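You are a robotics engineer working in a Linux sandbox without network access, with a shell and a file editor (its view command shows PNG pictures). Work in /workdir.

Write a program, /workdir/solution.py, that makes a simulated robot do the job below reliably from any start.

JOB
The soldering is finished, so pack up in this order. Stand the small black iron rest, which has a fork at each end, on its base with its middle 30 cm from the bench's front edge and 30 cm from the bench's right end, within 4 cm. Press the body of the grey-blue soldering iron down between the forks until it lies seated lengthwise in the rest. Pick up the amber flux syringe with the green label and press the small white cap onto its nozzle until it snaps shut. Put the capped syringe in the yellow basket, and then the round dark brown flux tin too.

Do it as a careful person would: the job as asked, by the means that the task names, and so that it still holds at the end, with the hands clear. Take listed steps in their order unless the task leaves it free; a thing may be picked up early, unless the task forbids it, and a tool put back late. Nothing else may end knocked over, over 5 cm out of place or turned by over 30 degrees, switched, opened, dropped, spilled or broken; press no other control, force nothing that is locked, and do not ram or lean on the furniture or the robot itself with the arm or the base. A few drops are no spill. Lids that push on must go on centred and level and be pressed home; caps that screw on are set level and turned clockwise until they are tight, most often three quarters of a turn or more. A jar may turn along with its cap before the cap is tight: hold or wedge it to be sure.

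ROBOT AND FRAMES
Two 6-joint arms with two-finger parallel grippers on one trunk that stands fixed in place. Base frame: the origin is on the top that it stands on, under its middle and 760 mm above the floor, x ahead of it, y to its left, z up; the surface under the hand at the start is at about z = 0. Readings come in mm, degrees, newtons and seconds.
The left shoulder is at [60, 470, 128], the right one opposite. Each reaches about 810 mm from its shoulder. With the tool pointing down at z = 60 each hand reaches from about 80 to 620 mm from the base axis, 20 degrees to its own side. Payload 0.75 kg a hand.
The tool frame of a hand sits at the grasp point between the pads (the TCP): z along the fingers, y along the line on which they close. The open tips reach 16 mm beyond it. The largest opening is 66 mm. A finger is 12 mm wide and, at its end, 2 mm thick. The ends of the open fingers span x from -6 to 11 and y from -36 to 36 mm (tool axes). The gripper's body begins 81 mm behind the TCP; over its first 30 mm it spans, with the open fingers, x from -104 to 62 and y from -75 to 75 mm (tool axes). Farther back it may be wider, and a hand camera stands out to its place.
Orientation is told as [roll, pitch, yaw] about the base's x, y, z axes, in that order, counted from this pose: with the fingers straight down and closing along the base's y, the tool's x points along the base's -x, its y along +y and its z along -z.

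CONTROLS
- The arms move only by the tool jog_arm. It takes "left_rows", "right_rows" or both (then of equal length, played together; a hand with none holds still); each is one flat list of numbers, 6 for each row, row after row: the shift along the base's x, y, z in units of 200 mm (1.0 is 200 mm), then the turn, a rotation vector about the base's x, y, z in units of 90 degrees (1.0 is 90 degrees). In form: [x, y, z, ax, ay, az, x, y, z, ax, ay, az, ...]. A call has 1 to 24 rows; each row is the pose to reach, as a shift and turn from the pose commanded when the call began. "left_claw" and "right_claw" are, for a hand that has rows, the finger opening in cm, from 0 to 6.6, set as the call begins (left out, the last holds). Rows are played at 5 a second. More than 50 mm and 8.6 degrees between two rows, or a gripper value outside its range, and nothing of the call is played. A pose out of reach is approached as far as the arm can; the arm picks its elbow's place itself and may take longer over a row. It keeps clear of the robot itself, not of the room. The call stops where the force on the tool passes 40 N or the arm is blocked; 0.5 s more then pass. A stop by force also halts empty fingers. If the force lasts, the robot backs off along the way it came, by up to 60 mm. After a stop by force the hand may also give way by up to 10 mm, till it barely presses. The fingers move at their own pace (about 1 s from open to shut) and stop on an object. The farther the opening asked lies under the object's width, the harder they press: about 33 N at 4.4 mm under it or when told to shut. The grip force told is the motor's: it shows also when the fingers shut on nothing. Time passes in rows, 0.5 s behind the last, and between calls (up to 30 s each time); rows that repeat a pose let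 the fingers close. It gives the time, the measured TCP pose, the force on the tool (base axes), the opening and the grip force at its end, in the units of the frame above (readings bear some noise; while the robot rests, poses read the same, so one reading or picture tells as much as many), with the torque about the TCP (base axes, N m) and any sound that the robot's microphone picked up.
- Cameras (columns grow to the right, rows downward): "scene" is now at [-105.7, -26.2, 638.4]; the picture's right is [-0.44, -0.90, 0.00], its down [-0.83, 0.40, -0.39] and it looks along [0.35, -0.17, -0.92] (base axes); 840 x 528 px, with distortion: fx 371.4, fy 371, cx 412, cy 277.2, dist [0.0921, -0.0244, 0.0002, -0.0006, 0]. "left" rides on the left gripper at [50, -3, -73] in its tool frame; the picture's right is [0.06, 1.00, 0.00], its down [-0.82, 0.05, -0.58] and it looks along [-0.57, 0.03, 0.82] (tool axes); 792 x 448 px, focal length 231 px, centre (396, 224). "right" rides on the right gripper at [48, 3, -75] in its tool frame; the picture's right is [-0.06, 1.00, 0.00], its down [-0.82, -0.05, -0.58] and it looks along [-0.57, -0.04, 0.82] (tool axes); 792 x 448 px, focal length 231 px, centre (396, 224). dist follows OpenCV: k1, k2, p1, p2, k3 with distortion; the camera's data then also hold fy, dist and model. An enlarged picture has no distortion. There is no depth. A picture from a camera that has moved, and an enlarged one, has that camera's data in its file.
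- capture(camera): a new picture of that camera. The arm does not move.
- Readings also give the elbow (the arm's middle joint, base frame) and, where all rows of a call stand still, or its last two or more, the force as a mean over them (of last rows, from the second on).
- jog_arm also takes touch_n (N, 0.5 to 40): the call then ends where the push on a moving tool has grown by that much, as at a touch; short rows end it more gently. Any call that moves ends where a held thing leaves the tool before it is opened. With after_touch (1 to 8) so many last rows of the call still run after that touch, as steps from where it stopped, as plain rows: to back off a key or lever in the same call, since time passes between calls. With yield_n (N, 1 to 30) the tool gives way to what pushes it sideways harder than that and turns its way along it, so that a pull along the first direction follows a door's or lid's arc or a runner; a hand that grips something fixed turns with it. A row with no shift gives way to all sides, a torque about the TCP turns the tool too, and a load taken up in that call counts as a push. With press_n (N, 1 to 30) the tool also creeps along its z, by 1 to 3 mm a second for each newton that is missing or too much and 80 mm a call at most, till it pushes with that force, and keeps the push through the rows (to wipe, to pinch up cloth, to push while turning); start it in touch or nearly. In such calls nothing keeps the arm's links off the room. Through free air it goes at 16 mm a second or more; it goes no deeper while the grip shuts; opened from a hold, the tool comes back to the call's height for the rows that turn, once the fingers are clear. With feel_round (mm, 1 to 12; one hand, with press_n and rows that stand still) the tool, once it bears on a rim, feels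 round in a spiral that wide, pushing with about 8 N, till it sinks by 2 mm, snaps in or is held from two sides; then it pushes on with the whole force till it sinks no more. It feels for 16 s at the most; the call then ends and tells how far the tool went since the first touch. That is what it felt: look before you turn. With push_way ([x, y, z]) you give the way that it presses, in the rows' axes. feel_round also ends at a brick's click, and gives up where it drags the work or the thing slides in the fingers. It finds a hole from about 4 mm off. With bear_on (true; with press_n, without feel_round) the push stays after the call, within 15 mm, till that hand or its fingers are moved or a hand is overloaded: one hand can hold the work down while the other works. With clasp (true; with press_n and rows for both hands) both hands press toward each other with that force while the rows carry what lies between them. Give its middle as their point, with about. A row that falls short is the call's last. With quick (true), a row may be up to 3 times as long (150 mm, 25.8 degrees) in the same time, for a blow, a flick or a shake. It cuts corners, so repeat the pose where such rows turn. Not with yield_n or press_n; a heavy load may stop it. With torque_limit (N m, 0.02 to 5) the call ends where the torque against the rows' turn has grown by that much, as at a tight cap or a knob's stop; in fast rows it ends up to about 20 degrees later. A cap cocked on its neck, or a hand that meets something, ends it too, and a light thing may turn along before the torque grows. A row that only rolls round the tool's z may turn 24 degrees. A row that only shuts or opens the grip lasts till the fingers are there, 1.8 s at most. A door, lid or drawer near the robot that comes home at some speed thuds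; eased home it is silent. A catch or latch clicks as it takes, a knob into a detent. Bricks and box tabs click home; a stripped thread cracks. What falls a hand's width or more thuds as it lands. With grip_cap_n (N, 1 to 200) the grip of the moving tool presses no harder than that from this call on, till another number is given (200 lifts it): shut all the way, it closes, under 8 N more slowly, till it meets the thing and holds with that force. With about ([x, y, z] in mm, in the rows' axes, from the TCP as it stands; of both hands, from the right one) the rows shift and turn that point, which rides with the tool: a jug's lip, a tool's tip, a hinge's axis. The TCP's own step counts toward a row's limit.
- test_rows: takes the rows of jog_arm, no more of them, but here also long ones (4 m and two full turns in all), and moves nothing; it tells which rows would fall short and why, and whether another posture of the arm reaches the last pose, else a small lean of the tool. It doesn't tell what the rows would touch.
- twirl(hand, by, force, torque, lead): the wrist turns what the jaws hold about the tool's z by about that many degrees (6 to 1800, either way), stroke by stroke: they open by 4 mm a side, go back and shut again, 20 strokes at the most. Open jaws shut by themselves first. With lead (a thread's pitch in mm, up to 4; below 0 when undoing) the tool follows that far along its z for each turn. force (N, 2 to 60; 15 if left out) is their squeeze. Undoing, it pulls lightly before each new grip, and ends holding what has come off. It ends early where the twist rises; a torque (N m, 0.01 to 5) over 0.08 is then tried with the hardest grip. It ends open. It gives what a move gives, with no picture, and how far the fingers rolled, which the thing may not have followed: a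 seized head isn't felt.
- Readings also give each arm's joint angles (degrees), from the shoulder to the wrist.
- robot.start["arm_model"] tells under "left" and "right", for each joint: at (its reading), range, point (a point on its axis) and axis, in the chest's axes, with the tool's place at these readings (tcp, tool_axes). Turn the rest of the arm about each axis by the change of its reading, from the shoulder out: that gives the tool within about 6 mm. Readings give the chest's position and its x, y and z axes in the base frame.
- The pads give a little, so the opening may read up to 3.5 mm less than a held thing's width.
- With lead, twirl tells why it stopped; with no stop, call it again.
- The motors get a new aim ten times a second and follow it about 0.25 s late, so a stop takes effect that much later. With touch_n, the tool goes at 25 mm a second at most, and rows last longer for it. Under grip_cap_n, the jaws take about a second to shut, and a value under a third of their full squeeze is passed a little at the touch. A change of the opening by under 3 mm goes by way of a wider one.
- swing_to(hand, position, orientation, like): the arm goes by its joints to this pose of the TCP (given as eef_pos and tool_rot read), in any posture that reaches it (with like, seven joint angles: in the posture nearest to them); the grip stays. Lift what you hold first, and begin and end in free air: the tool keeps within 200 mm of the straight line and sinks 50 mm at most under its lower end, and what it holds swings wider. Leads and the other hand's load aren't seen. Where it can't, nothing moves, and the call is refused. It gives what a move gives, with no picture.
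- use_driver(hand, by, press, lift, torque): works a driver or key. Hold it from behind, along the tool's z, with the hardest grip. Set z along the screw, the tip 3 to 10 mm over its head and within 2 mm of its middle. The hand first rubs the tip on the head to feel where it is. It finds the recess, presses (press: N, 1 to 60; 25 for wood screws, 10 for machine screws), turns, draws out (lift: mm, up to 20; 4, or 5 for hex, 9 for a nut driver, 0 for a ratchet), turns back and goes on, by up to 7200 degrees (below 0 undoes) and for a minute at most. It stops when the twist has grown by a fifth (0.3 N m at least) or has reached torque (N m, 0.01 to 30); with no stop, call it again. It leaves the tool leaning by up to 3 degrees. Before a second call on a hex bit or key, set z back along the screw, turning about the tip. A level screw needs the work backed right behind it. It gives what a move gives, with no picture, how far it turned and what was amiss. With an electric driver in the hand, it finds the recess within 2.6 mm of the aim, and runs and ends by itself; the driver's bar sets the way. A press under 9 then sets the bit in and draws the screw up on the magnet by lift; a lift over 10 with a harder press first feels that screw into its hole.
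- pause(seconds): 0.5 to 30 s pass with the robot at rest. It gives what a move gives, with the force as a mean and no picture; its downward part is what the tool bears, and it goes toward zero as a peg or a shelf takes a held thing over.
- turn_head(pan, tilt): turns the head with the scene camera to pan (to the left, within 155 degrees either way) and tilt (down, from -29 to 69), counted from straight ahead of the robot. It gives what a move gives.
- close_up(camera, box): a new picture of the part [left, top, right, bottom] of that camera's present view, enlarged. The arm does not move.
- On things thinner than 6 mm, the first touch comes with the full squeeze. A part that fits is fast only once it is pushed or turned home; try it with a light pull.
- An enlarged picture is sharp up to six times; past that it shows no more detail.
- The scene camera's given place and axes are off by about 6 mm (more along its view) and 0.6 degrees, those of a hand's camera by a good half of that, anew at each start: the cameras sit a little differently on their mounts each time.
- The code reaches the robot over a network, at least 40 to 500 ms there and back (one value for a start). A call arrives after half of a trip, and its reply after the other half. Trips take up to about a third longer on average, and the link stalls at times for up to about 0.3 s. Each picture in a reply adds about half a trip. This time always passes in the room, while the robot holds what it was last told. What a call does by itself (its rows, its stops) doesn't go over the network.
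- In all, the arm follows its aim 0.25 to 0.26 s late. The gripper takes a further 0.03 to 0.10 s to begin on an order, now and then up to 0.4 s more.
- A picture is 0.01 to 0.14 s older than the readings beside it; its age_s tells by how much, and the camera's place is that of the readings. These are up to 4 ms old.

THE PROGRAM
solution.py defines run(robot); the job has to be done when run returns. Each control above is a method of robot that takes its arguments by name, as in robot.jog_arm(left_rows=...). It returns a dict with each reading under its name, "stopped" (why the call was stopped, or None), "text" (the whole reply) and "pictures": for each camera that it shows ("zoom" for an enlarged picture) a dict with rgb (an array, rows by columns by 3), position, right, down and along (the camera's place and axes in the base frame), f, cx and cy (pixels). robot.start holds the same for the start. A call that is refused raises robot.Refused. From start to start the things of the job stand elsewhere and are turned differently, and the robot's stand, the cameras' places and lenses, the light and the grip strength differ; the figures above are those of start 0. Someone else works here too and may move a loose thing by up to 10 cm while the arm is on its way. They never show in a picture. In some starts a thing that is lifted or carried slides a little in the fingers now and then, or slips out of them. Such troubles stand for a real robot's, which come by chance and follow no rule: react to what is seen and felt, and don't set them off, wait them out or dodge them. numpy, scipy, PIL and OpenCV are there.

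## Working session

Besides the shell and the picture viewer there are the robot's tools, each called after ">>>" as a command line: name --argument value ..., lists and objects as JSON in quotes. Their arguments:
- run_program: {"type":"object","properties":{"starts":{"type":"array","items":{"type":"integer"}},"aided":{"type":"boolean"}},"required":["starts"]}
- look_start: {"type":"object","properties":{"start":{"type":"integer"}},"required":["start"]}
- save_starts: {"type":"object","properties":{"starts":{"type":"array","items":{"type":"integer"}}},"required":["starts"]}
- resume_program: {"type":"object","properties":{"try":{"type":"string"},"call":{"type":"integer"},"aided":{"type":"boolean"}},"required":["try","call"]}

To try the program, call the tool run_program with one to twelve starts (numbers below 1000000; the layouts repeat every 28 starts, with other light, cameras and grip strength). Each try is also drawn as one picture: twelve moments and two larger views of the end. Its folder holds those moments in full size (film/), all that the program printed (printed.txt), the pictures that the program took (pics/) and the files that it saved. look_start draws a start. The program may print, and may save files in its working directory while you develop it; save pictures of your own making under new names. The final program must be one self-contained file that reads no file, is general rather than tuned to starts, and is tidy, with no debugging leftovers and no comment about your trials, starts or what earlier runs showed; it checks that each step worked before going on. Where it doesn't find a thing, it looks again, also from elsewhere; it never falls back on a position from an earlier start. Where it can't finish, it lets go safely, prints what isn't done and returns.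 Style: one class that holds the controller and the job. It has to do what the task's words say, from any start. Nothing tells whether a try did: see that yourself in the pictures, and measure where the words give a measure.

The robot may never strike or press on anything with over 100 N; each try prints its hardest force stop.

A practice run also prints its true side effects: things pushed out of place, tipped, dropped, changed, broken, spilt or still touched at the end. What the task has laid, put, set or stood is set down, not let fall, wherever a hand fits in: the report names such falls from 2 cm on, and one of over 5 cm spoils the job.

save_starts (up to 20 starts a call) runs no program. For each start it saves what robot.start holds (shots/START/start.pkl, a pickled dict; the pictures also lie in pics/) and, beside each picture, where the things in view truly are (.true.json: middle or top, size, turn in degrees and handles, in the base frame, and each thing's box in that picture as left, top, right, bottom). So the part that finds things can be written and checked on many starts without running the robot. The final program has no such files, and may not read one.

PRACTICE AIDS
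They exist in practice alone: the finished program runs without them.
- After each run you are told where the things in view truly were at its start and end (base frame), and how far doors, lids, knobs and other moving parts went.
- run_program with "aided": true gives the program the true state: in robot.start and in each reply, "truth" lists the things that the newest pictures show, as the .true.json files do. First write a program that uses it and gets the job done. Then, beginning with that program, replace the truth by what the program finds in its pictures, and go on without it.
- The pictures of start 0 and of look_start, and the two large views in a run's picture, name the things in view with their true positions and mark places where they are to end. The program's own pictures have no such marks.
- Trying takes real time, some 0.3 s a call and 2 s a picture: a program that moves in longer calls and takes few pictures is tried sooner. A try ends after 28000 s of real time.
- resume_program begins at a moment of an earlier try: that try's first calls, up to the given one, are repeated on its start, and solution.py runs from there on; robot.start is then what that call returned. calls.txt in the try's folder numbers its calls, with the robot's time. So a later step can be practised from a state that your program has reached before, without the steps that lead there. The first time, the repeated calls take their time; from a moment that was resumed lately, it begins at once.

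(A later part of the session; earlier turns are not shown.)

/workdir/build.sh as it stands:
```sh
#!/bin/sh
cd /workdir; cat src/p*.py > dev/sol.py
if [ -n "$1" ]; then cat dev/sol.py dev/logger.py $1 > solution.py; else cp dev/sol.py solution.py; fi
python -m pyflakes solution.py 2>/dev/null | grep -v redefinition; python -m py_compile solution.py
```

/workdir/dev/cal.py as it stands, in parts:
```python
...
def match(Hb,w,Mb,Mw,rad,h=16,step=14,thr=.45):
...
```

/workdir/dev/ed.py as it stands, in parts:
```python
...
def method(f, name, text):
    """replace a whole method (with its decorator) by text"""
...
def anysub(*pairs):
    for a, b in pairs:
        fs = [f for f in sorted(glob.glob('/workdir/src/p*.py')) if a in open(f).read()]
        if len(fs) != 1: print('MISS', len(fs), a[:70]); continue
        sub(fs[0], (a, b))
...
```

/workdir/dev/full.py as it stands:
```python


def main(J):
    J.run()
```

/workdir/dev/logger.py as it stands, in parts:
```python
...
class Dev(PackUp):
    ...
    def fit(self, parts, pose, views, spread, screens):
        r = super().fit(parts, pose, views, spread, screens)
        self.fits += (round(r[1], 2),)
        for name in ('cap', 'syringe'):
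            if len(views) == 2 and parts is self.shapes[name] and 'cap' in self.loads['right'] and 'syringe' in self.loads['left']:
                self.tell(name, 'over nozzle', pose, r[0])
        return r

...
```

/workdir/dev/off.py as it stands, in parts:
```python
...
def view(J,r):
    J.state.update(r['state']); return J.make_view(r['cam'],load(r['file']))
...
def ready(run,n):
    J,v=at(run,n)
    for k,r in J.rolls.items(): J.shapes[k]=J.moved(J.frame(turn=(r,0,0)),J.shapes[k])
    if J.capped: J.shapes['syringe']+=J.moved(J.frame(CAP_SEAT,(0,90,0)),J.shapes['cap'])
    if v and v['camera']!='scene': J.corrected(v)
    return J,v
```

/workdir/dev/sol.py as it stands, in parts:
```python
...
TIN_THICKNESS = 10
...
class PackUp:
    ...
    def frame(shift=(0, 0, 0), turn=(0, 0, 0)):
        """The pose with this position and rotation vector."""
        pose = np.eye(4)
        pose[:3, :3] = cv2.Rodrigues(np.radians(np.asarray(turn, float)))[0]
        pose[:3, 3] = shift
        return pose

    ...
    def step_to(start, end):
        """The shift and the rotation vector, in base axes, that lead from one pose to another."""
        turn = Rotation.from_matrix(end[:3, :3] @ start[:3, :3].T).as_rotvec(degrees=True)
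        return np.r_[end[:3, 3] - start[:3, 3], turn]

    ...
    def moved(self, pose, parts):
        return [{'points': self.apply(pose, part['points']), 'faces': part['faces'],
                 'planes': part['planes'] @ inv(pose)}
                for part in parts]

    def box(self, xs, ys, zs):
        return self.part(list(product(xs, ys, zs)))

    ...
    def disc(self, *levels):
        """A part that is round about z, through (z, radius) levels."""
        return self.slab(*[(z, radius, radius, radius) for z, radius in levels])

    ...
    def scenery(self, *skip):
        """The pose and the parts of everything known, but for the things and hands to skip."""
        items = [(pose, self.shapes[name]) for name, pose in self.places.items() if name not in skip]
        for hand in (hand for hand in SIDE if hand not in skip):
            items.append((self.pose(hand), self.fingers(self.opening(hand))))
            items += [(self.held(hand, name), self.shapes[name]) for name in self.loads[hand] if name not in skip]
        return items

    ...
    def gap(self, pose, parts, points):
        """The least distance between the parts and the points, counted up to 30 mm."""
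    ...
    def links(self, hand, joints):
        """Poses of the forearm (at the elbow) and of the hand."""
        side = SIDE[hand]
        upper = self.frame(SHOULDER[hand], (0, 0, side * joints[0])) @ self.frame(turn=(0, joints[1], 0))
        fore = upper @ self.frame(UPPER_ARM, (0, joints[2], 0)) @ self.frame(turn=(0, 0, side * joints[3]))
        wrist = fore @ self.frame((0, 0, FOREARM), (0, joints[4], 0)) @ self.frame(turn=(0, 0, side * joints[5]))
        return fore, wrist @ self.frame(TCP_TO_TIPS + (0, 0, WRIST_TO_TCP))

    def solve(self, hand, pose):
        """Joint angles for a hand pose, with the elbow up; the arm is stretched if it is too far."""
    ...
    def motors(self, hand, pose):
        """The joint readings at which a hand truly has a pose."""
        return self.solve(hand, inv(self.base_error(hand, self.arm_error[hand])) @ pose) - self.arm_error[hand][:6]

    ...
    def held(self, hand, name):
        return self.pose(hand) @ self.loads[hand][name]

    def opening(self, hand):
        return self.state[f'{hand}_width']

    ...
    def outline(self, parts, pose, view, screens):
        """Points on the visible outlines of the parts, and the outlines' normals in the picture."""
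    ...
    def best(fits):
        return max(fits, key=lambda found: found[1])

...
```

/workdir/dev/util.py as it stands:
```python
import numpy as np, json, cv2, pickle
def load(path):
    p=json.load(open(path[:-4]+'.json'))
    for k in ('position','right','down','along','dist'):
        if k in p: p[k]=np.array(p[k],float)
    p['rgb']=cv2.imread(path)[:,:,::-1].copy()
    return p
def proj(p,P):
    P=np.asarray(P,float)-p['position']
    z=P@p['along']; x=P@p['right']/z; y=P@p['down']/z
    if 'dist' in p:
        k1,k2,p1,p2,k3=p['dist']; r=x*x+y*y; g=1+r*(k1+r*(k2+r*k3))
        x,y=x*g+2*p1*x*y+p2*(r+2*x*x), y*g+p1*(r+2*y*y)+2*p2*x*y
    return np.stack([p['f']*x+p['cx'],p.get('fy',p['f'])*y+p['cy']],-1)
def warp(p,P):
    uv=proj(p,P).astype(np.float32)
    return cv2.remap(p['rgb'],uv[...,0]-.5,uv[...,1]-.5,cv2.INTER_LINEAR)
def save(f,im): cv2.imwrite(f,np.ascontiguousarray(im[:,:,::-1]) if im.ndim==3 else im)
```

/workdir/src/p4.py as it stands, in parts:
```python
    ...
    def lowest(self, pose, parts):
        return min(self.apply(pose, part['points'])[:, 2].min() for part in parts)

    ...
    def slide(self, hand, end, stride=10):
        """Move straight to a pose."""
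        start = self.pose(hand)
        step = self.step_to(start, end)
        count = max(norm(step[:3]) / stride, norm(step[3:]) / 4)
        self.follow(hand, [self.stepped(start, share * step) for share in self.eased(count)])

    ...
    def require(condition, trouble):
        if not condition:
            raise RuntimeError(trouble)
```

```bash
cd /workdir; cat src/p6.py src/p7.py
```

```text
    # ------------------------------------------------------------------ the rest and the iron

    def survey(self):
        """Calibrate the cameras and find the bench and the things on it."""
        self.calibrate_head()
        self.corner = self.find_corner()
        for name in LOOKS:
            self.find(name)
        self.require('basket' in self.places, 'the basket cannot be found')
        self.bare = self.map_bare()
        self.pile, _ = self.map_basket([self.basket_from_head()])
        self.calibrate('left')
        self.pile, self.yellow = self.map_basket(self.look_into_basket())
        self.park('left')
        self.calibrate('right')
        self.surveyed = True

    def basket_from_head(self):
        top = self.apply(self.places['basket'], (0, 0, PILE_HEIGHT))
        return self.close_up(self.look_round(*SEARCH_VIEWS[0]), top, 150)

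    def look_into_basket(self):
        """Views of the basket from the head and from the left hand."""
        self.park('left')
        view = self.basket_from_head()
        self.travel('left', self.pointing_down(self.places['basket'][:3, 3] + (-20, 110, PILE_HEIGHT + 70), 105, 20))
        return [view, self.look('left')]

    def calibrate(self, hand):
        point = SHOULDER[hand] + (40, 230 * SIDE[hand], 20)
        for yaw in (0, 40, -40):
            if not self.arm_error[hand].any():
                self.travel(hand, self.pointing_down(point, yaw - 90 * SIDE[hand]))
                self.calibrate_hand(self.capture(hand))
        self.require(self.arm_error[hand].any(), f'the {hand} camera cannot be calibrated')

    def rest_placed(self):
        if 'rest' not in self.places.keys() - self.dropped:
            return False
        return norm(self.places['rest'][:3, 3] - self.apply(self.corner, REST_GOAL)) < 30

    def seated(self):
        if not {'rest', 'iron'} <= self.places.keys() - self.dropped:
            return False
        iron = inv(self.places['rest']) @ self.places['iron']
        return (abs(self.step_to(self.frame(IRON_SEAT), iron)) < (15, 3.5, 4, 10, 4, 4)).all()

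    def cocked(self):
        """Say if the iron looks rolled onto an edge between the forks, rather than level."""
        view = self.look('right')
        guesses = [self.places['iron'] @ self.frame((0, 0, abs(roll) / 10), (roll, 0, 0)) for roll in (0, 27, -27)]
        level, *rolled = (self.measure('iron', guess, view, 3, 1)[1] for guess in guesses)
        return max(rolled) > level

    def place_rest(self):
        """Stand the rest at its place, turned so that the iron in it will keep away from the other things."""
        if self.seated():
            self.take('right', 'iron', self.grips('iron'))
            self.lay_aside('right')
        self.seek('rest')
        near_first = sorted(self.grips('rest'), key=lambda grip: (self.places['rest'] @ grip)[0, 3])
        self.take('right', 'rest', near_first)
        others, stations = self.obstacles('rest', 'iron', *SIDE), self.stations('right', 'rest', {})
        both = self.shapes['rest'] + self.moved(self.frame(IRON_SEAT), self.shapes['iron'])
        heading = self.heading(self.held('right', 'rest'))
        goals = [self.frame(self.apply(self.corner, np.add(REST_GOAL, (*shift, 0))), (0, 0, heading + turn))
                 for shift in sorted(product((0, -15, 15), repeat=2), key=norm) for turn in TURNS]
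        goals.sort(key=lambda goal: -self.gap(goal, both, others))
        goal = self.easiest((goal, stations(self.aim('right', 'rest', goal))) for goal in goals)
        self.require(goal is not None, 'there is no room for the rest at its place')
        self.set_down('right', 'rest', goal)
        self.let_go('right', 'rest')
        self.require(self.rest_placed(), 'the rest has missed its place')

    def seat_iron(self):
        """Line the iron up over the forks and press it down between them."""
        seat = self.places['rest'] @ self.frame(IRON_SEAT)
        self.take('right', 'iron', [grip for grip in self.grips('iron') if self.joint_room('right', seat @ grip) > 0.4])

        def over_seat(height):
            return self.aim('right', 'iron', self.places['rest'] @ self.frame(IRON_SEAT), height)

        self.travel('right', over_seat(30))
        for height in (18, 13):
            view = self.look('right')
            self.check_load('iron', view)
            self.require(abs(self.held('right', 'iron')[2, 0]) < 0.2, 'the iron has pivoted in the fingers')
            self.remeasure('rest', view)
            self.settle('right', over_seat(height))
        self.slide('right', over_seat(-1), 4)
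        self.require(self.pose('right')[2, 3] < over_seat(3)[2, 3], 'the iron has not gone between the forks')
        self.press('right', 14)
        self.require(self.pose('right')[2, 3] < over_seat(2.5)[2, 3], 'the iron has not gone down')
        self.let_go('right', 'iron')
        if self.cocked():
            self.dropped.add('iron')
        self.require(self.seated(), 'the iron is not seated')

    # ------------------------------------------------------------------ the cap

    def syringe_grips(self):
        """The left hand takes the syringe near its nozzle and aslant, so that its flange can be set down first."""
        return [self.pointing_down((22, 0, -4.5), 0, 30)]

    def stand_syringe(self):
        """Stand the held syringe where the right hand can come from above; give that hand's yaw for it."""
        holder, capper = self.hand_shape(WIDTH['syringe'], self.loads['left']), self.hand_shape(OPENING['cap'], {})
        round_holder, round_capper = self.obstacles('left'), self.obstacles(*SIDE)

        def options():
            for spot, yaw in product(self.spots(25, self.pose('left')), TURNS):
                goal = self.standing(spot, yaw)
                holding = self.aim('left', 'syringe', goal)
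                facing = self.heading(holding @ self.frame(turn=(0, -90, 0)))
                above = self.pointing_down(self.apply(goal, CAP_SEAT), facing)
                yield (goal, facing), [('left', holding, holder, round_holder),
                                       ('left', self.raised(holding, CARRY), holder, round_holder),
                                       ('right', above, capper, round_capper)]

        plan = self.easiest(self.nearest_first(options()))
        self.require(plan, 'there is no room to stand the syringe')
        self.set_down('left', 'syringe', plan[0])
        return plan[1]

    def stand_cap(self):
        """Turn a tumbled cap back onto its open end: take it leaning one way, and set it down leaning the other."""
        self.cap_fell |= 'cap' in self.dropped
        self.make_handy('right', 'cap', self.grips('cap', [0]))
        grips = [self.pointing_down((0, 0, 0), yaw, pitch) @ self.frame((0, 0, 2.5))
                 for yaw, pitch in ((90, -35), (270, 45))]
        while self.rolls['cap']:
            self.take('right', 'cap', grips)
            self.loads['right']['cap'] = self.loads['right']['cap'] @ self.frame(turn=(80, 0, 0))
            self.roll_shape('cap', -90)
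            self.lay_aside('right')

    def measure_over_nozzle(self):
        """Measure the syringe from both hands, then the cap over it, with each view made to agree with the syringe."""
        parts, screens = self.shapes['syringe'], self.scenery('syringe')
        views = [self.close_up(self.look(hand), self.apply(self.held('left', 'syringe'), CAP_SEAT), 32)
                 for hand in SIDE]
        syringe, _ = self.fit(parts, self.held('left', 'syringe'), views, (4, 4, 4, 0, 2, 0), screens)
        for view in views:
            seen, quality = self.fit(parts, syringe, [view], (1.5, 1.5, 1.5, 0, 0, 0), screens)
            self.require(quality > 0.4, 'the nozzle is not seen')
            view['pose'] = syringe @ inv(seen) @ view['pose']
        self.loads['left']['syringe'] = inv(self.pose('left')) @ syringe
        parts, screens = self.shapes['cap'], self.scenery('cap')
        cap, quality = self.fit(parts, self.held('right', 'cap'), views, (2, 2, 2, 0, 0, 0), screens)
        self.require(quality > 0.4, 'the cap is not seen over the nozzle')
        self.loads['right']['cap'] = inv(self.pose('right')) @ cap

    def cap_syringe(self):
        """Press the cap onto the standing syringe; a cap that has fallen and does not snap is upside down."""
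        self.make_handy('left', 'syringe', self.syringe_grips())
        self.stand_cap()
        self.take('right', 'cap', self.grips('cap', [0]))
        self.park('right')
        self.take('left', 'syringe', self.syringe_grips())
        yaw = self.stand_syringe()

        def over_nozzle(height):
            seat = self.apply(self.held('left', 'syringe'), CAP_SEAT)
            return self.pointing_down(seat + (0, 0, height), yaw) @ self.frame(-self.loads['right']['cap'][:3, 3])

        self.travel('right', over_nozzle(30))
        self.look('right')
        home = over_nozzle(-7)
        yaw -= next((turn for turn in TURNS[:9] if self.in_reach('right', home @ self.frame(turn=(0, 0, turn)))), 0)
        self.settle('right', over_nozzle(30), 5)
        self.cap_sound = None
        for _ in range(2 if self.cap_fell else 4):
            self.settle('right', over_nozzle(10), 2)
            self.measure_over_nozzle()
            self.settle('right', over_nozzle(4), 1.2)
            self.slide('right', over_nozzle(-0.5), 3)
            if self.cap_sound == 'snap':
                self.press('right', 4)
            else:
                self.feel('right', 14, feel_round=4)
            self.capped = self.cap_sound == 'snap'
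            if self.capped:
                break
        if self.cap_fell and not self.capped:
            self.roll_shape('cap', 180)
        self.require(self.capped, 'the cap has not snapped on')
        self.loads['right'].clear()
        self.shapes['syringe'][5:] = self.moved(self.frame(CAP_SEAT, (0, 90, 0)), self.shapes['cap'])
        self.set_claw('right', OPENING['cap'])
        if self.opening('right') < OPENING['cap'] - RELEASE:  # caught between the left hand's fingers
            self.set_claw('right', WIDTH['cap'] + 1)
        self.back_off('right', self.raised(self.pose('right'), HOVER))
        self.park('right')

    # ------------------------------------------------------------------ the basket

    def remeasure_basket(self, views):
        parts, screens = self.shapes['basket'], self.scenery('basket')
        pose, quality = self.fit(parts, self.places['basket'], views, (3, 3, 0, 0, 0, 1.5), screens)
        self.require(quality > NEAR_FIT['basket'], 'the basket is not where it was')
        self.places['basket'] = pose

    def relief(self, way, points, margin):
        """How high balls round the points reach along a way's z axis, on a grid of 2 mm about that axis."""
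        points, relief = self.apply(inv(way), points), np.full((300, 300), -np.inf)
        points = points[norm(points, axis=1) < 290]
        np.maximum.at(relief, tuple(np.round(points[:, :2] / 2 + 150).astype(int).T), points[:, 2])
        reach = margin // 2
        ball = margin ** 2 - 4 * np.square(np.mgrid[-reach:reach + 1, -reach:reach + 1]).sum(0)
        return grey_dilation(relief, footprint=ball >= 0, structure=np.sqrt(ball.clip(0)))

    def deepest(self, name, turns):
        """The end and the slant of the straight way on which the left hand gets its load lowest into the basket."""
        basket, load = self.places['basket'], self.loads['left'][name]
        walls = np.vstack([self.skin(self.shapes['hollow']), self.skin(self.shapes['basket'])])
        walls = walls[(walls[:, 2] < RIM_HEIGHT - 10) | (self.outside(self.shapes['hollow'][0], walls) > 0.1)]
        contents = [self.apply(pose, self.skin(self.shapes[thing])) for thing, pose in self.stowed.items()]
        walls, pile = self.apply(basket, np.vstack([walls, *contents])), self.apply(basket, self.pile)
        skin = self.skin(self.hand_shape(self.opening('left') + RELEASE, self.loads['left']))
        best = (RIM_HEIGHT, None)
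        for slant in (0, -15, 15, -30, 30):
            way = basket @ self.frame(turn=(slant, 0, 0))
            relief = np.maximum(self.relief(way, walls, WALL_GAP), self.relief(way, pile, PILE_GAP))
            cells = np.argwhere(relief > -np.inf)
            ends = np.column_stack([2 * (cells - 150), grey_dilation(relief, 9)[tuple(cells.T)]])
            ends = self.apply(self.frame(turn=(slant, 0, 0)), ends)
            cells = cells[(self.outside(self.shapes['hollow'][0], ends) < 0) & (ends[:, 2] < RIM_HEIGHT)]
            for turn in turns if len(cells) else ():
                low = skin[self.apply(turn, skin)[:, 2] < PILE_HEIGHT]
                points = self.apply(inv(way) @ self.frame(basket[:3, 3]) @ turn, low)
                covered = (cells @ (300, 1))[:, None] + np.round(points[:, :2] / 2).astype(int) @ (300, 1)
                heights = (relief.take(covered) - points[:, 2]).max(1)
                spots = self.apply(way, np.column_stack([2 * (cells - 150), heights]))
                costs = abs(self.apply(inv(basket), spots + (turn @ load)[:3, 3])) @ (0.12, 0.4, 1)
                pose = self.frame(spots[costs.argmin()]) @ turn
                if costs.min() < best[0] and self.joint_room('left', self.entrance(pose, slant)) > 0.6:
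                    best = (costs.min(), (pose, slant))
        self.require(best[1], f'there is no room for the {name} in the basket')
        return best[1]

    def entrance(self, pose, slant, share=1.0):
        """The pose that lies this share of a slanting way out of the basket."""
        direction = (self.places['basket'] @ self.frame(turn=(slant, 0, 0)))[:3, 2]
        return self.frame(direction * share * PILE_HEIGHT / direction[2]) @ pose

    def stow(self, name):
        """Lower the left hand's load into the basket, keeping off what lies there, and let go."""
        turns = [self.pointing_down((0, 0, 0), yaw, pitch) @ self.frame(turn=(roll, 0, 0))
                 for yaw, pitch, roll in product(range(0, 360, 15), range(-20, 21, 10), (0, -12, 12))]
        middle = self.frame(self.apply(self.places['basket'], (0, 0, RIM_HEIGHT / 2)))
        turns = [turn for turn in turns if self.joint_room('left', middle @ turn) > 1]
        pose, slant = self.deepest(name, turns)
        self.travel('left', self.entrance(pose, slant))
        view = self.look('left')
        self.check_load(name, view)
        self.remeasure_basket([view, self.basket_from_head()])
        pose, slant = self.deepest(name, [turn for turn in turns if norm(self.step_to(pose, turn)[3:]) < 25])
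        self.travel('left', self.entrance(pose, slant))
        for share in (0.85, 0.35, 0.1):
            self.settle('left', self.entrance(pose, slant, share), 2.5)
        self.slide('left', pose, 4)
        self.stowed[name] = inv(self.places['basket']) @ self.held('left', name)
        self.loads['left'].clear()
        self.set_claw('left', self.opening('left') + RELEASE)
        self.back_off('left', self.entrance(pose, slant))
        self.set_claw('left', 66)

    def check_stowed(self, name):
        """See that more of the basket's inside is covered than before, and measure how the syringe has come to lie."""
        views, before = self.look_into_basket(), self.yellow
        if name == 'syringe':
            self.stowed[name] = self.find_stowed_syringe(views)
        _, self.yellow = self.map_basket(views)
        self.require(self.yellow < before - 150, f'the {name} is not seen in the basket')
        self.park('left')

    def stow_syringe(self):
        if not self.loads['left']:
            self.take('left', 'syringe', self.syringe_grips())
        self.stow('syringe')
        self.check_stowed('syringe')

    def stow_tin(self):
        """Stow the tin pinched like a coin; fingers that span its diameter do not fit into the basket."""
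        if not self.loads['left']:
            self.take('right', 'tin', self.grips('tin'))
            self.hand_over('tin', [self.frame(turn=(0, 0, self.heading(inv(self.loads['right']['tin'])) + yaw))
                                   @ self.frame((13, 0, 0), (0, -90, 0)) @ self.frame(turn=(0, 0, roll))
                                   for yaw in (0, 180) for roll in (90, -90)], TIN_THICKNESS)
        self.stow('tin')
        self.check_stowed('tin')

    # ------------------------------------------------------------------ the job as a whole

    def shed(self, hand):
        """Free the fingers of a load that has slipped; note if it fell into the basket, or may have landed on end."""
        name, grip = self.loads[hand].popitem()
        pose = self.pose(hand) @ grip
        in_basket = inv(self.places['basket']) @ pose
        if self.outside(self.shapes['hollow'][0], np.r_[in_basket[:2, 3], RIM_HEIGHT]) < 0:
            self.stowed[name] = in_basket
        elif name == 'syringe' and pose[2, 0] > 0.9:
            flange = pose @ self.frame((-40, 0, 0), (0, 90, 0))
            self.places[name] = self.standing(flange[:3, 3], self.heading(flange))
        self.dropped.add(name)
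        self.set_claw(hand, self.gripped[hand] + RELEASE)
        self.retreat.setdefault(hand, self.raised(self.pose(hand), HOVER))

    def withdraw(self):
        """Back off, lay down the loads but for a pinched tin, and take the hands out of the way."""
        for hand in SIDE:
            if self.slipped(hand):
                self.shed(hand)
            if hand in self.retreat:
                self.back_off(hand, self.retreat[hand])
        for hand in sorted(SIDE, key=lambda hand: len(self.loads[hand])):
            if 'tin' not in self.loads[hand] or self.opening(hand) > 2 * TIN_THICKNESS:
                self.lay_aside(hand)
            self.park(hand)

    def look_again(self):
        """Find anew whatever is not held, the topmost first; a thing that turns up on the bench is no longer stowed."""
        self.withdraw()
        basket = self.places['basket']
        if self.find('basket') and abs(self.heading(inv(basket) @ self.places['basket'])) > 90:
            self.places['basket'] = self.places['basket'] @ self.frame(turn=(0, 0, 180))
        if self.capped and self.cap_sound != 'snap':
            self.capped = False
            self.dropped.add('cap')
            del self.shapes['syringe'][5:]
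        known = set().union(*self.loads.values(), ['cap'] if self.capped else [])
        expected = {name: self.places.pop(name, None)
                    for name in ('iron', 'rest', 'syringe', 'tin', 'cap') if name not in known}
        if expected['iron'] is None and expected['rest'] is not None:
            expected['iron'] = expected['rest'] @ self.frame(IRON_SEAT)
        for name in sorted(expected, key=lambda name: name not in self.dropped):
            if self.confirm(name, expected[name], 0.6) or self.find(name) or self.confirm(name, expected[name], 0):
                self.stowed.pop(name, None)

    def give_up(self):
        """Lay down whatever is still held, and take the hands away."""
        try:
            self.withdraw()
            for hand, name in [(hand, name) for hand in SIDE for name in self.loads[hand]]:
                self.feel(hand, 2, push_way=[0, 0, -1])
                self.let_go(hand, name)
        except Exception as trouble:
            print(f'Trouble while letting go: {trouble}')

    def run(self):
        """Do the steps in order; after any trouble, and at the end, look again and take up what is not done."""
        steps = (('placing the rest', self.place_rest, self.rest_placed),
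                 ('seating the iron', self.seat_iron, self.seated),
                 ('capping the syringe', self.cap_syringe, lambda: self.capped),
                 ('stowing the syringe', self.stow_syringe, lambda: 'syringe' in self.stowed),
                 ('stowing the tin', self.stow_tin, lambda: 'tin' in self.stowed))
        for _ in range(ROUNDS):
            try:
                if self.surveyed:
                    self.look_again()
                else:
                    self.survey()
                if all(done() for _, _, done in steps):
                    return
                for _, step, done in steps:
                    if not done():
                        step()
            except Exception as trouble:
                print(f'Looking again, because {trouble}')
        if self.surveyed:
            self.give_up()
        print('Not done:', ', '.join(words for words, _, done in steps if not done()) or 'the last check')


def run(robot):
    PackUp(robot).run()
```

```bash
cd /workdir; cp -r src old/src_l; cat dev/t95.py; cat dev/ed.py; cat dev/off.py; cat dev/t88.py; cat dev/t93.py
```

```text
from off import *
import re as RE
for f in sorted(glob.glob('runs/02[7-9]_start*/dev.txt')+glob.glob('runs/03[1-6]_start*/dev.txt')):
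    for l in open(f):
        m=RE.match(r'\[(\d+) t\d+\] +fit load (iron|syringe|rest|tin)(\S*) q \((\d\d+), ([\d.]+), ([\d.]+),.*moved \[(.*?)\]',l)
        if not m: continue
        run,n,name=f.split('/')[1],int(m[1]),m[2]; mv=np.array(m[7].split(),float)
        if float(m[6])-float(m[5])<0.07 and norm(mv[3:])<9: continue
        try:
            J,v=ready(run,n); h=v['camera']; J.loads=J.before['loads']
            pose,screens=J.pose(h),J.scenery(name); parts=J.moved(J.loads[h][name],J.shapes[name])
            fits=[J.fit(parts,pose@J.frame((x,0,z),(0,t,0)),[v],(3,1.5,2,2,4,2),screens) for x,z,t in product((0,-7,7),(0,4),(0,-15,15))]
            c=lambda p:len(J.outline(parts,p,v,screens)[0]); b=J.best(fits); c0=c(pose)
            print(run[:3],run[9:],n,name,h[0],f'q0 {fits[0][1]:.2f} ({c(fits[0][0])/c0:.2f}) turn {norm(J.step_to(pose,fits[0][0])[3:]):.0f} | best {b[1]:.2f} ({c(b[0])/c0:.2f}) turn {norm(J.step_to(pose,b[0])[3:]):.0f} | log {norm(mv[:3]):.0f} {norm(mv[3:]):.0f}',RE.sub(' +',' ',l.strip().split('err')[1]) if 'err' in l else '')
        except Exception as e: print(run,n,name,repr(e)[:50])
def sub(f, *pairs):
    s = open(f).read()
    for a, b in pairs:
        assert s.count(a) == 1, (f, a, s.count(a))
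        s = s.replace(a, b)
    open(f, 'w').write(s)
def method(f, name, text):
    """replace a whole method (with its decorator) by text"""
    import re
    s = open(f).read()
    m = re.search(r'(    @staticmethod\n)?    def ' + name + r'\(.*?\n(?=\n    (def |@|# -)|\Z|\n\Z|\n\ndef )', s, re.S)
    assert m, name
    text = text.strip('\n')
    s = s[:m.start()] + (text + '\n' + s[m.end():] if text else s[m.end() + 1:])
    open(f, 'w').write(s)
import glob
def anysub(*pairs):
    for a, b in pairs:
        fs = [f for f in sorted(glob.glob('/workdir/src/p*.py')) if a in open(f).read()]
        if len(fs) != 1: print('MISS', len(fs), a[:70]); continue
        sub(fs[0], (a, b))
def wrap(*texts):
    """break the one long line that holds a text before that text, aligned with the innermost open bracket"""
    for before in texts:
        hits = [(f, l) for f in sorted(glob.glob('/workdir/src/p*.py')) for l in open(f).read().split('\n') if len(l) > 120 and before in l]
        if len(hits) != 1: print('MISS', len(hits), before); continue
        f, l = hits[0]; i = l.rindex(before); st = []
        for k, c in enumerate(l[:i]):
            if c in '([{': st.append(k)
            elif c in ')]}' and st: st.pop()
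        sub(f, (l, l[:i].rstrip() + '\n' + ' ' * (st[-1] + 1 if st else len(l) - len(l.lstrip())) + l[i:]))
import sys,glob,time,pickle,types; sys.path.insert(0,'/workdir/dev')
from util import load,save
from sol import *
np.set_printoptions(suppress=True,linewidth=200,precision=2)
def records(run):
    log=[l for l in pickle.load(open(run+'/log.pkl','rb'))]
    out=[]; F={c:iter(sorted(glob.glob(f'{run}/pics/*_{c}.png'),key=lambda f:int(f.split('/')[-1].split('_')[0]))) for c in ('scene','left','right','zoom')}
    for i,l in enumerate(log):
        if i==0 and not glob.glob(run+'/pics/000_*'): continue
        for c in l['pics']:
            out.append(dict(l,i=i,file=next(F[c],None),cam=c if c!='zoom' else l['kw']['camera'],zoom=c=='zoom'))
    return out
def view(J,r):
    J.state.update(r['state']); return J.make_view(r['cam'],load(r['file']))
def boot(run,n=5):
    R=records(run)
    J=PackUp(types.SimpleNamespace(start=R[0]['state']))
    S=[r for r in R if r['cam']=='scene' and not r['zoom']]
    S=S[1:6] if len(S)>5 else ([S[0]]*2+S[1:])[-5:]
    it=iter(S); J.look_round=lambda *a: view(J,next(it))
    J.calibrate_head(); del J.look_round
    return J,R
def draw(J,v,items,pad=25,size=None):
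    im=v['rgb'].astype(np.uint8).copy()
    P=[J.project(v,J.outline(p,T,v,v.get('screens',[]))[0]) for p,T in items]; A=np.vstack(P+[J.project(v,items[0][1][:3,3])[None]])
    lo=np.clip(A.min(0)-pad,0,np.array(im.shape[1::-1])-20).astype(int); hi=np.maximum(A.max(0)+pad,lo+20).astype(int)
    im=im[lo[1]:hi[1],lo[0]:hi[0]]; size=size or 380; s=size/max(im.shape[:2]); im=cv2.resize(im,None,fx=s,fy=s,interpolation=cv2.INTER_CUBIC)
    for p,c in zip(P,[(0,255,0),(255,0,255),(0,255,255),(255,0,0)]):
        for u,w in (p-lo+.5)*s-.5: cv2.circle(im,(int(round(u)),int(round(w))),1,c,-1)
    o=np.zeros((size,size,3),np.uint8); o[:im.shape[0],:im.shape[1]]=im[:size,:size]; return o
def tile(ims,cols=4,f='pics/a.jpg'):
    ims=list(ims)+[ims[0]*0]*(-len(ims)%cols); save(f,np.vstack([np.hstack(ims[i:i+cols]) for i in range(0,len(ims),cols)]))
def at(run,n):
    """controller as it was right after call n of a Dev run (mind as of the next call), and that call's view"""
    run=run if run.startswith('/') else glob.glob(f'/workdir/runs/{run}')[0]
    log=pickle.load(open(run+'/log.pkl','rb')); J=PackUp(types.SimpleNamespace(start=log[n]['state']))
    J.__dict__.update(pickle.load(open(run+'/maps.pkl','rb'))); J.__dict__.update(log[min(n+1,len(log)-1)]['mind']); J.before=log[n]['mind']; J.log=log
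    r=[r for r in records(run) if r['i']==n]
    return J,(J.make_view(r[0]['cam'],load(r[0]['file'])) if r else None)
def show(p): return f"{p[:3, 3].round(1)} rpy{Rotation.from_matrix(p[:3, :3]).as_euler('xyz', degrees=True).round(1)}"
def ready(run,n):
    J,v=at(run,n)
    for k,r in J.rolls.items(): J.shapes[k]=J.moved(J.frame(turn=(r,0,0)),J.shapes[k])
    if J.capped: J.shapes['syringe']+=J.moved(J.frame(CAP_SEAT,(0,90,0)),J.shapes['cap'])
    if v and v['camera']!='scene': J.corrected(v)
    return J,v
from off import *
rng=np.random.default_rng(int(sys.argv[1]))
runs=sorted(glob.glob('/workdir/runs/029_*')+glob.glob('/workdir/runs/031_*'))[int(sys.argv[1])::2]
tot={}
for run in runs:
    J,_=at(run,38)
    base=dict(J.places)
    if not all(n in base for n in WIDTH): continue
    for name in WIDTH:
        k=0
        while k<6:
            J.places=dict(base)
            if name!='rest':
                J.places['rest']=J.frame(J.apply(J.corner,REST_GOAL),(0,0,J.heading(base['rest'])))
            if name not in('rest','iron'): J.places['iron']=J.places['rest']@J.frame(IRON_SEAT)
            if name=='tin': J.places.pop('syringe'); J.places.pop('cap')
            a=rng.uniform(0,6.28); d=rng.uniform(50,100)
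            p=J.stepped(base[name],np.array([d*np.cos(a),d*np.sin(a),0,0,0,rng.uniform(-20,20)]))
            ob=J.obstacles(name,*SIDE); ob=ob[ob[:,2]>5.5]
            if J.gap(p,J.shapes[name],ob)<8 or J.apply(inv(J.corner),p[:3,3])[0]<25 or J.apply(inv(J.corner),p[:3,3])[0]>470 or J.gap(J.places['basket'],J.shapes['basket'],p[None,:3,3]+(0,0,10))<0 or norm(p[:2,3])<50: continue
            k+=1
            J.places[name]=p
            hand='left' if name=='syringe' else 'right'
            grips=J.syringe_grips() if name=='syringe' else J.grips('cap',[0]) if name=='cap' else J.grips(name)
            r='direct' if J.choose_grip(hand,name,grips,0.4) is not None else 'spare' if J.spare_grip(name) else 'tight' if J.choose_grip(hand,name,grips) is not None else 'NONE'
            tot.setdefault(name,[]).append(r)
            if r in('NONE','tight'): print(run[-8:],name,r,show(p),'basket',J.places['basket'][:2,3].round(),flush=True)
for n,l in tot.items(): print(n,{x:l.count(x) for x in set(l)})
from off import *
for run,n,h in (('036_start145',308,'left'),('036_start145',389,'left'),('036_start145',392,'left'),('036_start145',418,'right')):
    J,_=at(run,n); out=[]
    for P in (J.reading(h),J.pose(h)):
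        q=J.solve(h,P); el,tip=J.links(h,q); mast=J.skin(J.shapes['robot'][:3]); 
        out.append([J.gap(el,J.shapes['forearm'],mast)]+[J.gap(tip,[w],mast) for w in J.shapes['wrist']]+[J.gap(tip,J.fingers(J.opening(h)),mast),J.lowest(tip,J.shapes['wrist'])])
    P=J.reading(h)
    print(run,n,show(P),'wrist',J.apply(P,(-3,0,-217)).round(),'d405',J.apply(P,(-100,0,-145)).round(),np.array(out).round().astype(int).tolist())
```

```bash
cd /workdir; cat > dev/x.py <<'EOF'
from ed import *
method('src/p5.py','measure_load','''
    def pinches_tin(self, hand):
        return 'tin' in self.loads[hand] and self.gripped[hand] == TIN_THICKNESS

    def measure_load(self, name, view):
        """Measure a load, which may have slid or pivoted, in the hand that took the view; say if that worked.

        A pose in which less of the load's outline would show counts for less.
        """
        hand = view['camera']
        pose, screens = self.pose(hand), self.scenery(name)
        parts = self.moved(self.loads[hand][name], self.shapes[name])
        pivots = (0,) if self.pinches_tin(hand) else (0, -15, 15)
        spread, slips = (3, 1.5, 2, 2, 4, 2), product((0, -7, 7), (0, 4), pivots)
        if name == 'cap':
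            spread, slips = (2, 1.5, 1, 0, 0, 0), [(0, 0, 0)]
        fits = [self.fit(parts, pose @ self.frame((x, 0, z), (0, turn, 0)), [view], spread, screens)
                for x, z, turn in slips]
        shown = [1 + len(self.outline(parts, seen, view, screens)[0]) for seen, _ in fits]
        slid, better = self.best((seen, quality * min(1, count / shown[0])) for (seen, quality), count in zip(fits, shown))
        seen, quality = self.best([fits[0], (slid, better - 0.1)])
        if quality > 0.35:
            self.loads[hand][name] = inv(pose) @ seen @ self.loads[hand][name]
        return quality > 0.35
''')
anysub(("""        slid, better = self.best((seen, quality * min(1, count / shown[0])) for (seen, quality), count in zip(fits, shown))
""","""        slid, better = self.best((seen, quality * min(1, count / shown[0]))
                                 for (seen, quality), count in zip(fits, shown))
"""),
("            if 'tin' not in self.loads[hand] or self.opening(hand) > 2 * TIN_THICKNESS:\n","            if not self.pinches_tin(hand):\n"),
("""        base = [self.disc((0, 102), (5, 102)), self.disc((5, 70), (85, 70)), self.disc((85, 42), (150, 42)),
                self.box((-198, -60), (-50, 50), (0, 70))]
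""","""        base = [self.disc((0, 102), (78, 102), (85, 70)), self.disc((85, 42), (150, 42)),
                self.box((-198, -60), (-57, 57), (0, 90))]
"""),
("'fence': [self.box((-400, -60), (-1, 1), (195, 260)),\n","'fence': [mast[-1], self.box((-400, -60), (-1, 1), (195, 260)),\n"),
("""        self.slide('left', pose, 4)
""","""        self.slide('left', pose, 4)
        self.require(self.cap_sound == 'snap', 'the cap has come off')
"""))
method('src/p4.py','clearance','''
    def clearance(self, hand, pose, parts, obstacles):
        """The room that a forearm and its hand have at a pose; a fence keeps their readings off the robot itself."""
        if any(norm(self.step_to(pose, barred)) < 12 for barred in self.barred):
            return 0
        elbow, _ = self.links(hand, self.solve(hand, pose))
        read_elbow, read_pose = self.links(hand, self.motors(hand, pose))
        return min(self.lowest(pose, self.shapes['wrist']), self.gap(pose, parts, obstacles),
                   self.gap(elbow, self.shapes['forearm'], obstacles),
                   self.gap(read_pose, [part for part in parts if 'held' not in part], self.fence),
                   self.gap(read_elbow, self.shapes['forearm'], self.fence))
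''')
EOF
python dev/x.py; grep -n "load" dev/logger.py; ./build.sh dev/full.py; (python dev/t88.py 0 > /tmp/t0.txt 2>&1 & python dev/t88.py 1 > /tmp/t1.txt 2>&1; wait); cat /tmp/t0.txt /tmp/t1.txt
```

```text
25:                             mind=pickle.loads(pickle.dumps({k: getattr(self, k) for k in ('mount', 'arm_error', 'arm_covariance', 'loads', 'places', 'lead', 'capped', 'stowed', 'gripped', 'dropped', 'cap_sound', 'yellow', 'rolls', 'cap_fell')}))))
67:            if len(views) == 2 and parts is self.shapes[name] and 'cap' in self.loads['right'] and 'syringe' in self.loads['left']:
92:    def measure_load(self, name, view):
94:        r = super().measure_load(name, view)
95:        self.tell(name, 'load', before, self.held(view['camera'], name))
119:        self.say('  deepest', name, len(turns), r[1], show(r[0]), (r[0] @ self.loads['left'][name])[:3, 3])
133:        log = pickle.load(open(f'/workdir/runs/{run}/log.pkl', 'rb'))
134:        self.__dict__.update(pickle.load(open(f'/workdir/runs/{run}/maps.pkl', 'rb')))
rest {'spare': 2, 'direct': 70}
iron {'spare': 17, 'direct': 55}
syringe {'spare': 54, 'direct': 18}
cap {'spare': 26, 'direct': 46}
tin {'spare': 11, 'direct': 61}
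rest {'spare': 2, 'direct': 70}
iron {'spare': 9, 'direct': 63}
syringe {'spare': 58, 'direct': 14}
cap {'spare': 20, 'direct': 52}
tin {'spare': 11, 'direct': 61}
```

```bash
cd /workdir; cat dev/logger.py; cat dev/full.py; cat dev/drop4.py; grep -ho "heard.*" runs/0[23]*/dev.txt | cut -c1-60 | sort | uniq -c | sort -rn | head -20
```

```text
import pickle, time, traceback
np.set_printoptions(suppress=True, precision=1, linewidth=200)
TRUE = {'rest': 'soldering iron rest', 'iron': 'cordless soldering iron', 'syringe': 'flux syringe', 'tin': 'burnt flux tin', 'basket': 'yellow basket', 'cap': 'syringe cap'}


def show(p):
    return f"{p[:3, 3]} rpy{Rotation.from_matrix(p[:3, :3]).as_euler('xyz', degrees=True)}"


class Dev(PackUp):
    verbose = True

    def __init__(self, robot):
        self.log, self.truth, self.n = [], {}, 0
        super().__init__(robot)
        self.note(robot.start, 'start', {})

    def note(self, r, name, kw):
        for t in r.get('truth') or []:
            self.truth[t['name']] = t
        self.log.append(dict(name=name, kw=kw, state={k: v for k, v in self.state.items() if k not in ('pictures', 'truth', 'arm_model')}, truth=r.get('truth'),
                             pics={c: {k: v for k, v in p.items() if k != 'rgb'} for c, p in (r.get('pictures') or {}).items()},
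                             mind=pickle.loads(pickle.dumps({k: getattr(self, k) for k in ('mount', 'arm_error', 'arm_covariance', 'loads', 'places', 'lead', 'capped', 'stowed', 'gripped', 'dropped', 'cap_sound', 'yellow', 'rolls', 'cap_fell')}))))

    def say(self, *a):
        print(f'[{self.n} t{self.state["time"]:.0f}]', *a, file=open('dev.txt', 'a'))

    def call(self, control, **kw):
        r = super().call(control, **kw)
        self.n += 1
        self.note(r, control, kw)
        extra = [l for l in r['text'].split('\n') if l and not l.startswith(('time', 'left_', 'right_', 'chest', 'head', 'left joints', 'right joints', 'stops so far'))]
        if control not in ('capture', 'close_up', 'test_rows') and (extra or r['stopped']):
            self.say(control, 'TEXT', extra, r['stopped'])
        return r

    def slide(self, hand, end, *a, **k):
        start = self.pose(hand)
        r = super().slide(hand, end, *a, **k)
        if self.verbose:
            self.say('  slide', hand, self.step_to(start, end)[:3], 'left', self.step_to(self.pose(hand), end), 'F', self.state[hand + '_wrist_force'], k or '')
        return r

    def travel(self, hand, pose, *a, **k):
        super().travel(hand, pose, *a, **k)
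        self.say('travel', hand, show(pose), 'q', self.solve(hand, pose).round(), 'left', self.step_to(self.pose(hand), pose))

    def set_claw(self, hand, opening, **k):
        super().set_claw(hand, opening, **k)
        self.say('claw', hand, round(opening), '->', self.opening(hand), self.state[hand + '_grasp_force'], 'at', self.pose(hand)[:3, 3])

    def register(self, view):
        before = self.pose(view['camera'])
        super().register(view); r = view['placed']
        if not r or norm(self.step_to(before, self.pose(view['camera']))[:3]) > 3:
            self.say('  register', view['camera'], r, self.step_to(before, self.pose(view['camera'])))
        return r

    fits = ()

    def fit(self, parts, pose, views, spread, screens):
        r = super().fit(parts, pose, views, spread, screens)
        self.fits += (round(r[1], 2),)
        for name in ('cap', 'syringe'):
            if len(views) == 2 and parts is self.shapes[name] and 'cap' in self.loads['right'] and 'syringe' in self.loads['left']:
                self.tell(name, 'over nozzle', pose, r[0])
        return r

    def tell(self, name, what, before, after):
        t = self.truth.get(TRUE.get(name), {})
        mid = after is not None and self.apply(after, {'iron': (29.8, 0, 0), 'rest': (0, 0, 14), 'basket': (0, 0, 47)}.get(name, (0, 0, 0)))
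        self.say('  fit', what, name + str(self.rolls[name] or ''), 'q', self.fits if len(self.fits) < 4 else (len(self.fits), self.fits[0], max(self.fits), max(self.fits[-3:])), *(('at', after[:3, 3].round()) if after is not None else ()),
                 *(('moved', self.step_to(before, after)) if before is not None and after is not None else ()), *(('err', mid - t['centre'], 'tilt', t['tilt']) if t and after is not None else ()))
        self.fits = ()

    def remeasure(self, name, view):
        self.fits, before = (), self.places[name]
        try:
            super().remeasure(name, view)
        finally:
            self.tell(name, 'place', before, self.places[name])

    def remeasure_basket(self, views):
        self.fits, before = (), self.places['basket']
        try:
            super().remeasure_basket(views)
        finally:
            self.tell('basket', 'place', before, self.places['basket'])

    def measure_load(self, name, view):
        self.fits, before = (), self.held(view['camera'], name)
        r = super().measure_load(name, view)
        self.tell(name, 'load', before, self.held(view['camera'], name))
        return r

    def spot(self, name, view):
        self.fits = ()
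        r = super().spot(name, view)
        if r or self.fits:
            self.tell(name, f'spot {r}', None, self.places.get(name))
        return r

    def confirm(self, name, pose, least):
        self.fits = ()
        r = super().confirm(name, pose, least)
        if pose is not None:
          self.tell(name, f'confirm {r}', pose, self.places.get(name))
        return r

    def map_basket(self, views):
        r = super().map_basket(views)
        self.say('  yellow', len(views), r[1], len(r[0]))
        return r

    def deepest(self, name, turns):
        r = super().deepest(name, turns)
        self.say('  deepest', name, len(turns), r[1], show(r[0]), (r[0] @ self.loads['left'][name])[:3, 3])
        return r

    def find_stowed_syringe(self, *views):
        r = super().find_stowed_syringe(*views)
        self.say('  stowed syringe', show(self.places['basket'] @ r))
        return r

    def require(self, condition, trouble):
        if not condition:
            self.say('TROUBLE', trouble)
        super().require(condition, trouble)

    def restore(self, run, n):
        log = pickle.load(open(f'/workdir/runs/{run}/log.pkl', 'rb'))
        self.__dict__.update(pickle.load(open(f'/workdir/runs/{run}/maps.pkl', 'rb')))
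        self.__dict__.update(log[min(n + 1, len(log) - 1)]['mind'])
        for name, roll in self.rolls.items():
            self.shapes[name] = self.moved(self.frame(turn=(roll, 0, 0)), self.shapes[name])
        if self.capped:
            self.shapes['syringe'] += self.moved(self.frame(CAP_SEAT, (0, 90, 0)), self.shapes['cap'])
        self.state = {**log[n]['state'], **self.robot.start}
        self.surveyed = True

    def dump(self):
        pickle.dump(self.log, open('log.pkl', 'wb'))
        pickle.dump({k: getattr(self, k) for k in ('grain', 'wood', 'corner', 'bare', 'pile')}, open('maps.pkl', 'wb'))


def run(robot):
    J = Dev(robot)
    try:
        main(J)
    except Exception:
        J.say(traceback.format_exc()); print(traceback.format_exc().split('\n')[-2])
    J.dump()
    J.say('cpu', time.process_time())


def main(J):
    J.run()


def main(J):
    seed = int(abs(sum(J.state['right_eef_pos'])) * 10)
    rng = np.random.default_rng(seed)
    follow, left = J.follow, {'cap': int(rng.random() < 0.3), 'syringe': 1, 'capped': 1, 'tin': 2, 'iron': 1, 'rest': 1}

    def dropping(hand, poses):
        for name in J.loads[hand]:
            key = 'capped' if name == 'syringe' and J.capped else name
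            k = rng.integers(1, len(poses) + 1)
            low = J.lowest(poses[k - 1] @ J.loads[hand][name], J.shapes[name])
            if left.get(key) and 15 < low < 50 and rng.random() < {'cap': 0.5, 'capped': 0.4}.get(key, 0.3):
                left[key] -= 1
                follow(hand, poses[:k])
                J.say('DROP', key, round(low), show(J.held(hand, name)))
                J.set_claw(hand, J.opening(hand) + 6)
                J.set_claw(hand, 0)
        follow(hand, poses)

    J.follow = dropping
    J.run()
     68 heard: snap', 'stopped in row 6 (right hand): it sank and be
     11 heard: snap', 'stopped in row 5 (right hand): it sank and be
      8 heard: snap'] None
      4 heard: click'] None
      3 heard: thud'] None
      2 heard: thud, thud'] None
      2 heard: snap', 'stopped in row 4 (right hand): it sank and be
      1 heard: thud', 'stopped in row 16 (left hand): the held thing
      1 heard: pop, thud'] None
      1 heard: pop'] None
```

```bash
cd /workdir; cat > dev/t96.py <<'EOF'
from off import *
import re as RE
for f in sorted(glob.glob('runs/02[7-9]_start*/dev.txt')+glob.glob('runs/03[1-6]_start*/dev.txt'))[int(sys.argv[1])::2]:
    for l in open(f):
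        m=RE.match(r'\[(\d+) t\d+\] +fit load (iron|syringe|rest|tin)(\S*) q \((\d\d+), ([\d.]+), ([\d.]+),.*moved \[(.*?)\]',l)
        if not m: continue
        run,n,name=f.split('/')[1],int(m[1]),m[2]; mv=np.array(m[7].split(),float)
        if float(m[6])-float(m[5])<0.09 and norm(mv[3:])<9: continue
        try:
            J,v=ready(run,n); h=v['camera']; J.loads=J.before['loads']; b=J.held(h,name)
            ok=J.measure_load(name,v); s=J.step_to(b,J.held(h,name))
            print(run[:3],run[9:],n,name,h[0],ok,f'new {norm(s[:3]):.0f} {norm(s[3:]):.0f} | log {norm(mv[:3]):.0f} {norm(mv[3:]):.0f}',RE.sub(' +',' ',l.strip().split('err')[1]) if 'err' in l else '')
        except Exception as e: print(run,n,name,repr(e)[:50])
EOF
(python dev/t96.py 0 > /tmp/t0.txt 2>&1 & python dev/t96.py 1 > /tmp/t1.txt 2>&1; wait); cat /tmp/t0.txt /tmp/t1.txt | sort
```

```text
027 50 440 syringe l True new 6 7 | log 6 7  [ 1.8 0. -0. ] tilt 83
028 33 484 tin l True new 6 5 | log 7 14  [0.4 0.2 1.4] tilt 90
028 36 708 tin l True new 4 3 | log 14 18  [-5. 16.2 3.6] tilt 91
028 47 71 iron r True new 3 24 | log 2 24  [ 0.2 0.5 -2.5] tilt 25
028 50 485 tin l True new 5 1 | log 4 3  [0.7 0.6 4.1] tilt 90
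029 90 69 iron r True new 4 2 | log 4 2 
029 90 71 iron r True new 7 10 | log 8 11 
029 93 113 syringe l True new 7 3 | log 7 4 
031 103 71 iron r True new 1 22 | log 1 22 
031 105 265 syringe r True new 2 2 | log 1 1 
032 105 197 tin l True new 2 2 | log 9 15 
033 102 29 iron r True new 6 9 | log 6 6 
033 102 32 iron r True new 11 13 | log 11 13 
034 117 549 tin l True new 5 3 | log 4 15 
034 118 72 iron r True new 3 10 | log 3 10 
036 138 212 syringe l True new 7 2 | log 8 3  [ 0.7 -4. -2.2] tilt 90
036 138 251 syringe l True new 12 3 | log 12 3  [ 0.3 -0.8 2.4] tilt 40
036 145 139 rest r True new 18 13 | log 13 8  [2.1 1.7 8. ] tilt 13
036 148 321 syringe l True new 1 2 | log 7 20  [ 5.9 -0.1 -3. ] tilt 44
```

```bash
cd /workdir; ./build.sh dev/full.py; awk 'length>120' src/*.py
```

```text
(no output)
```

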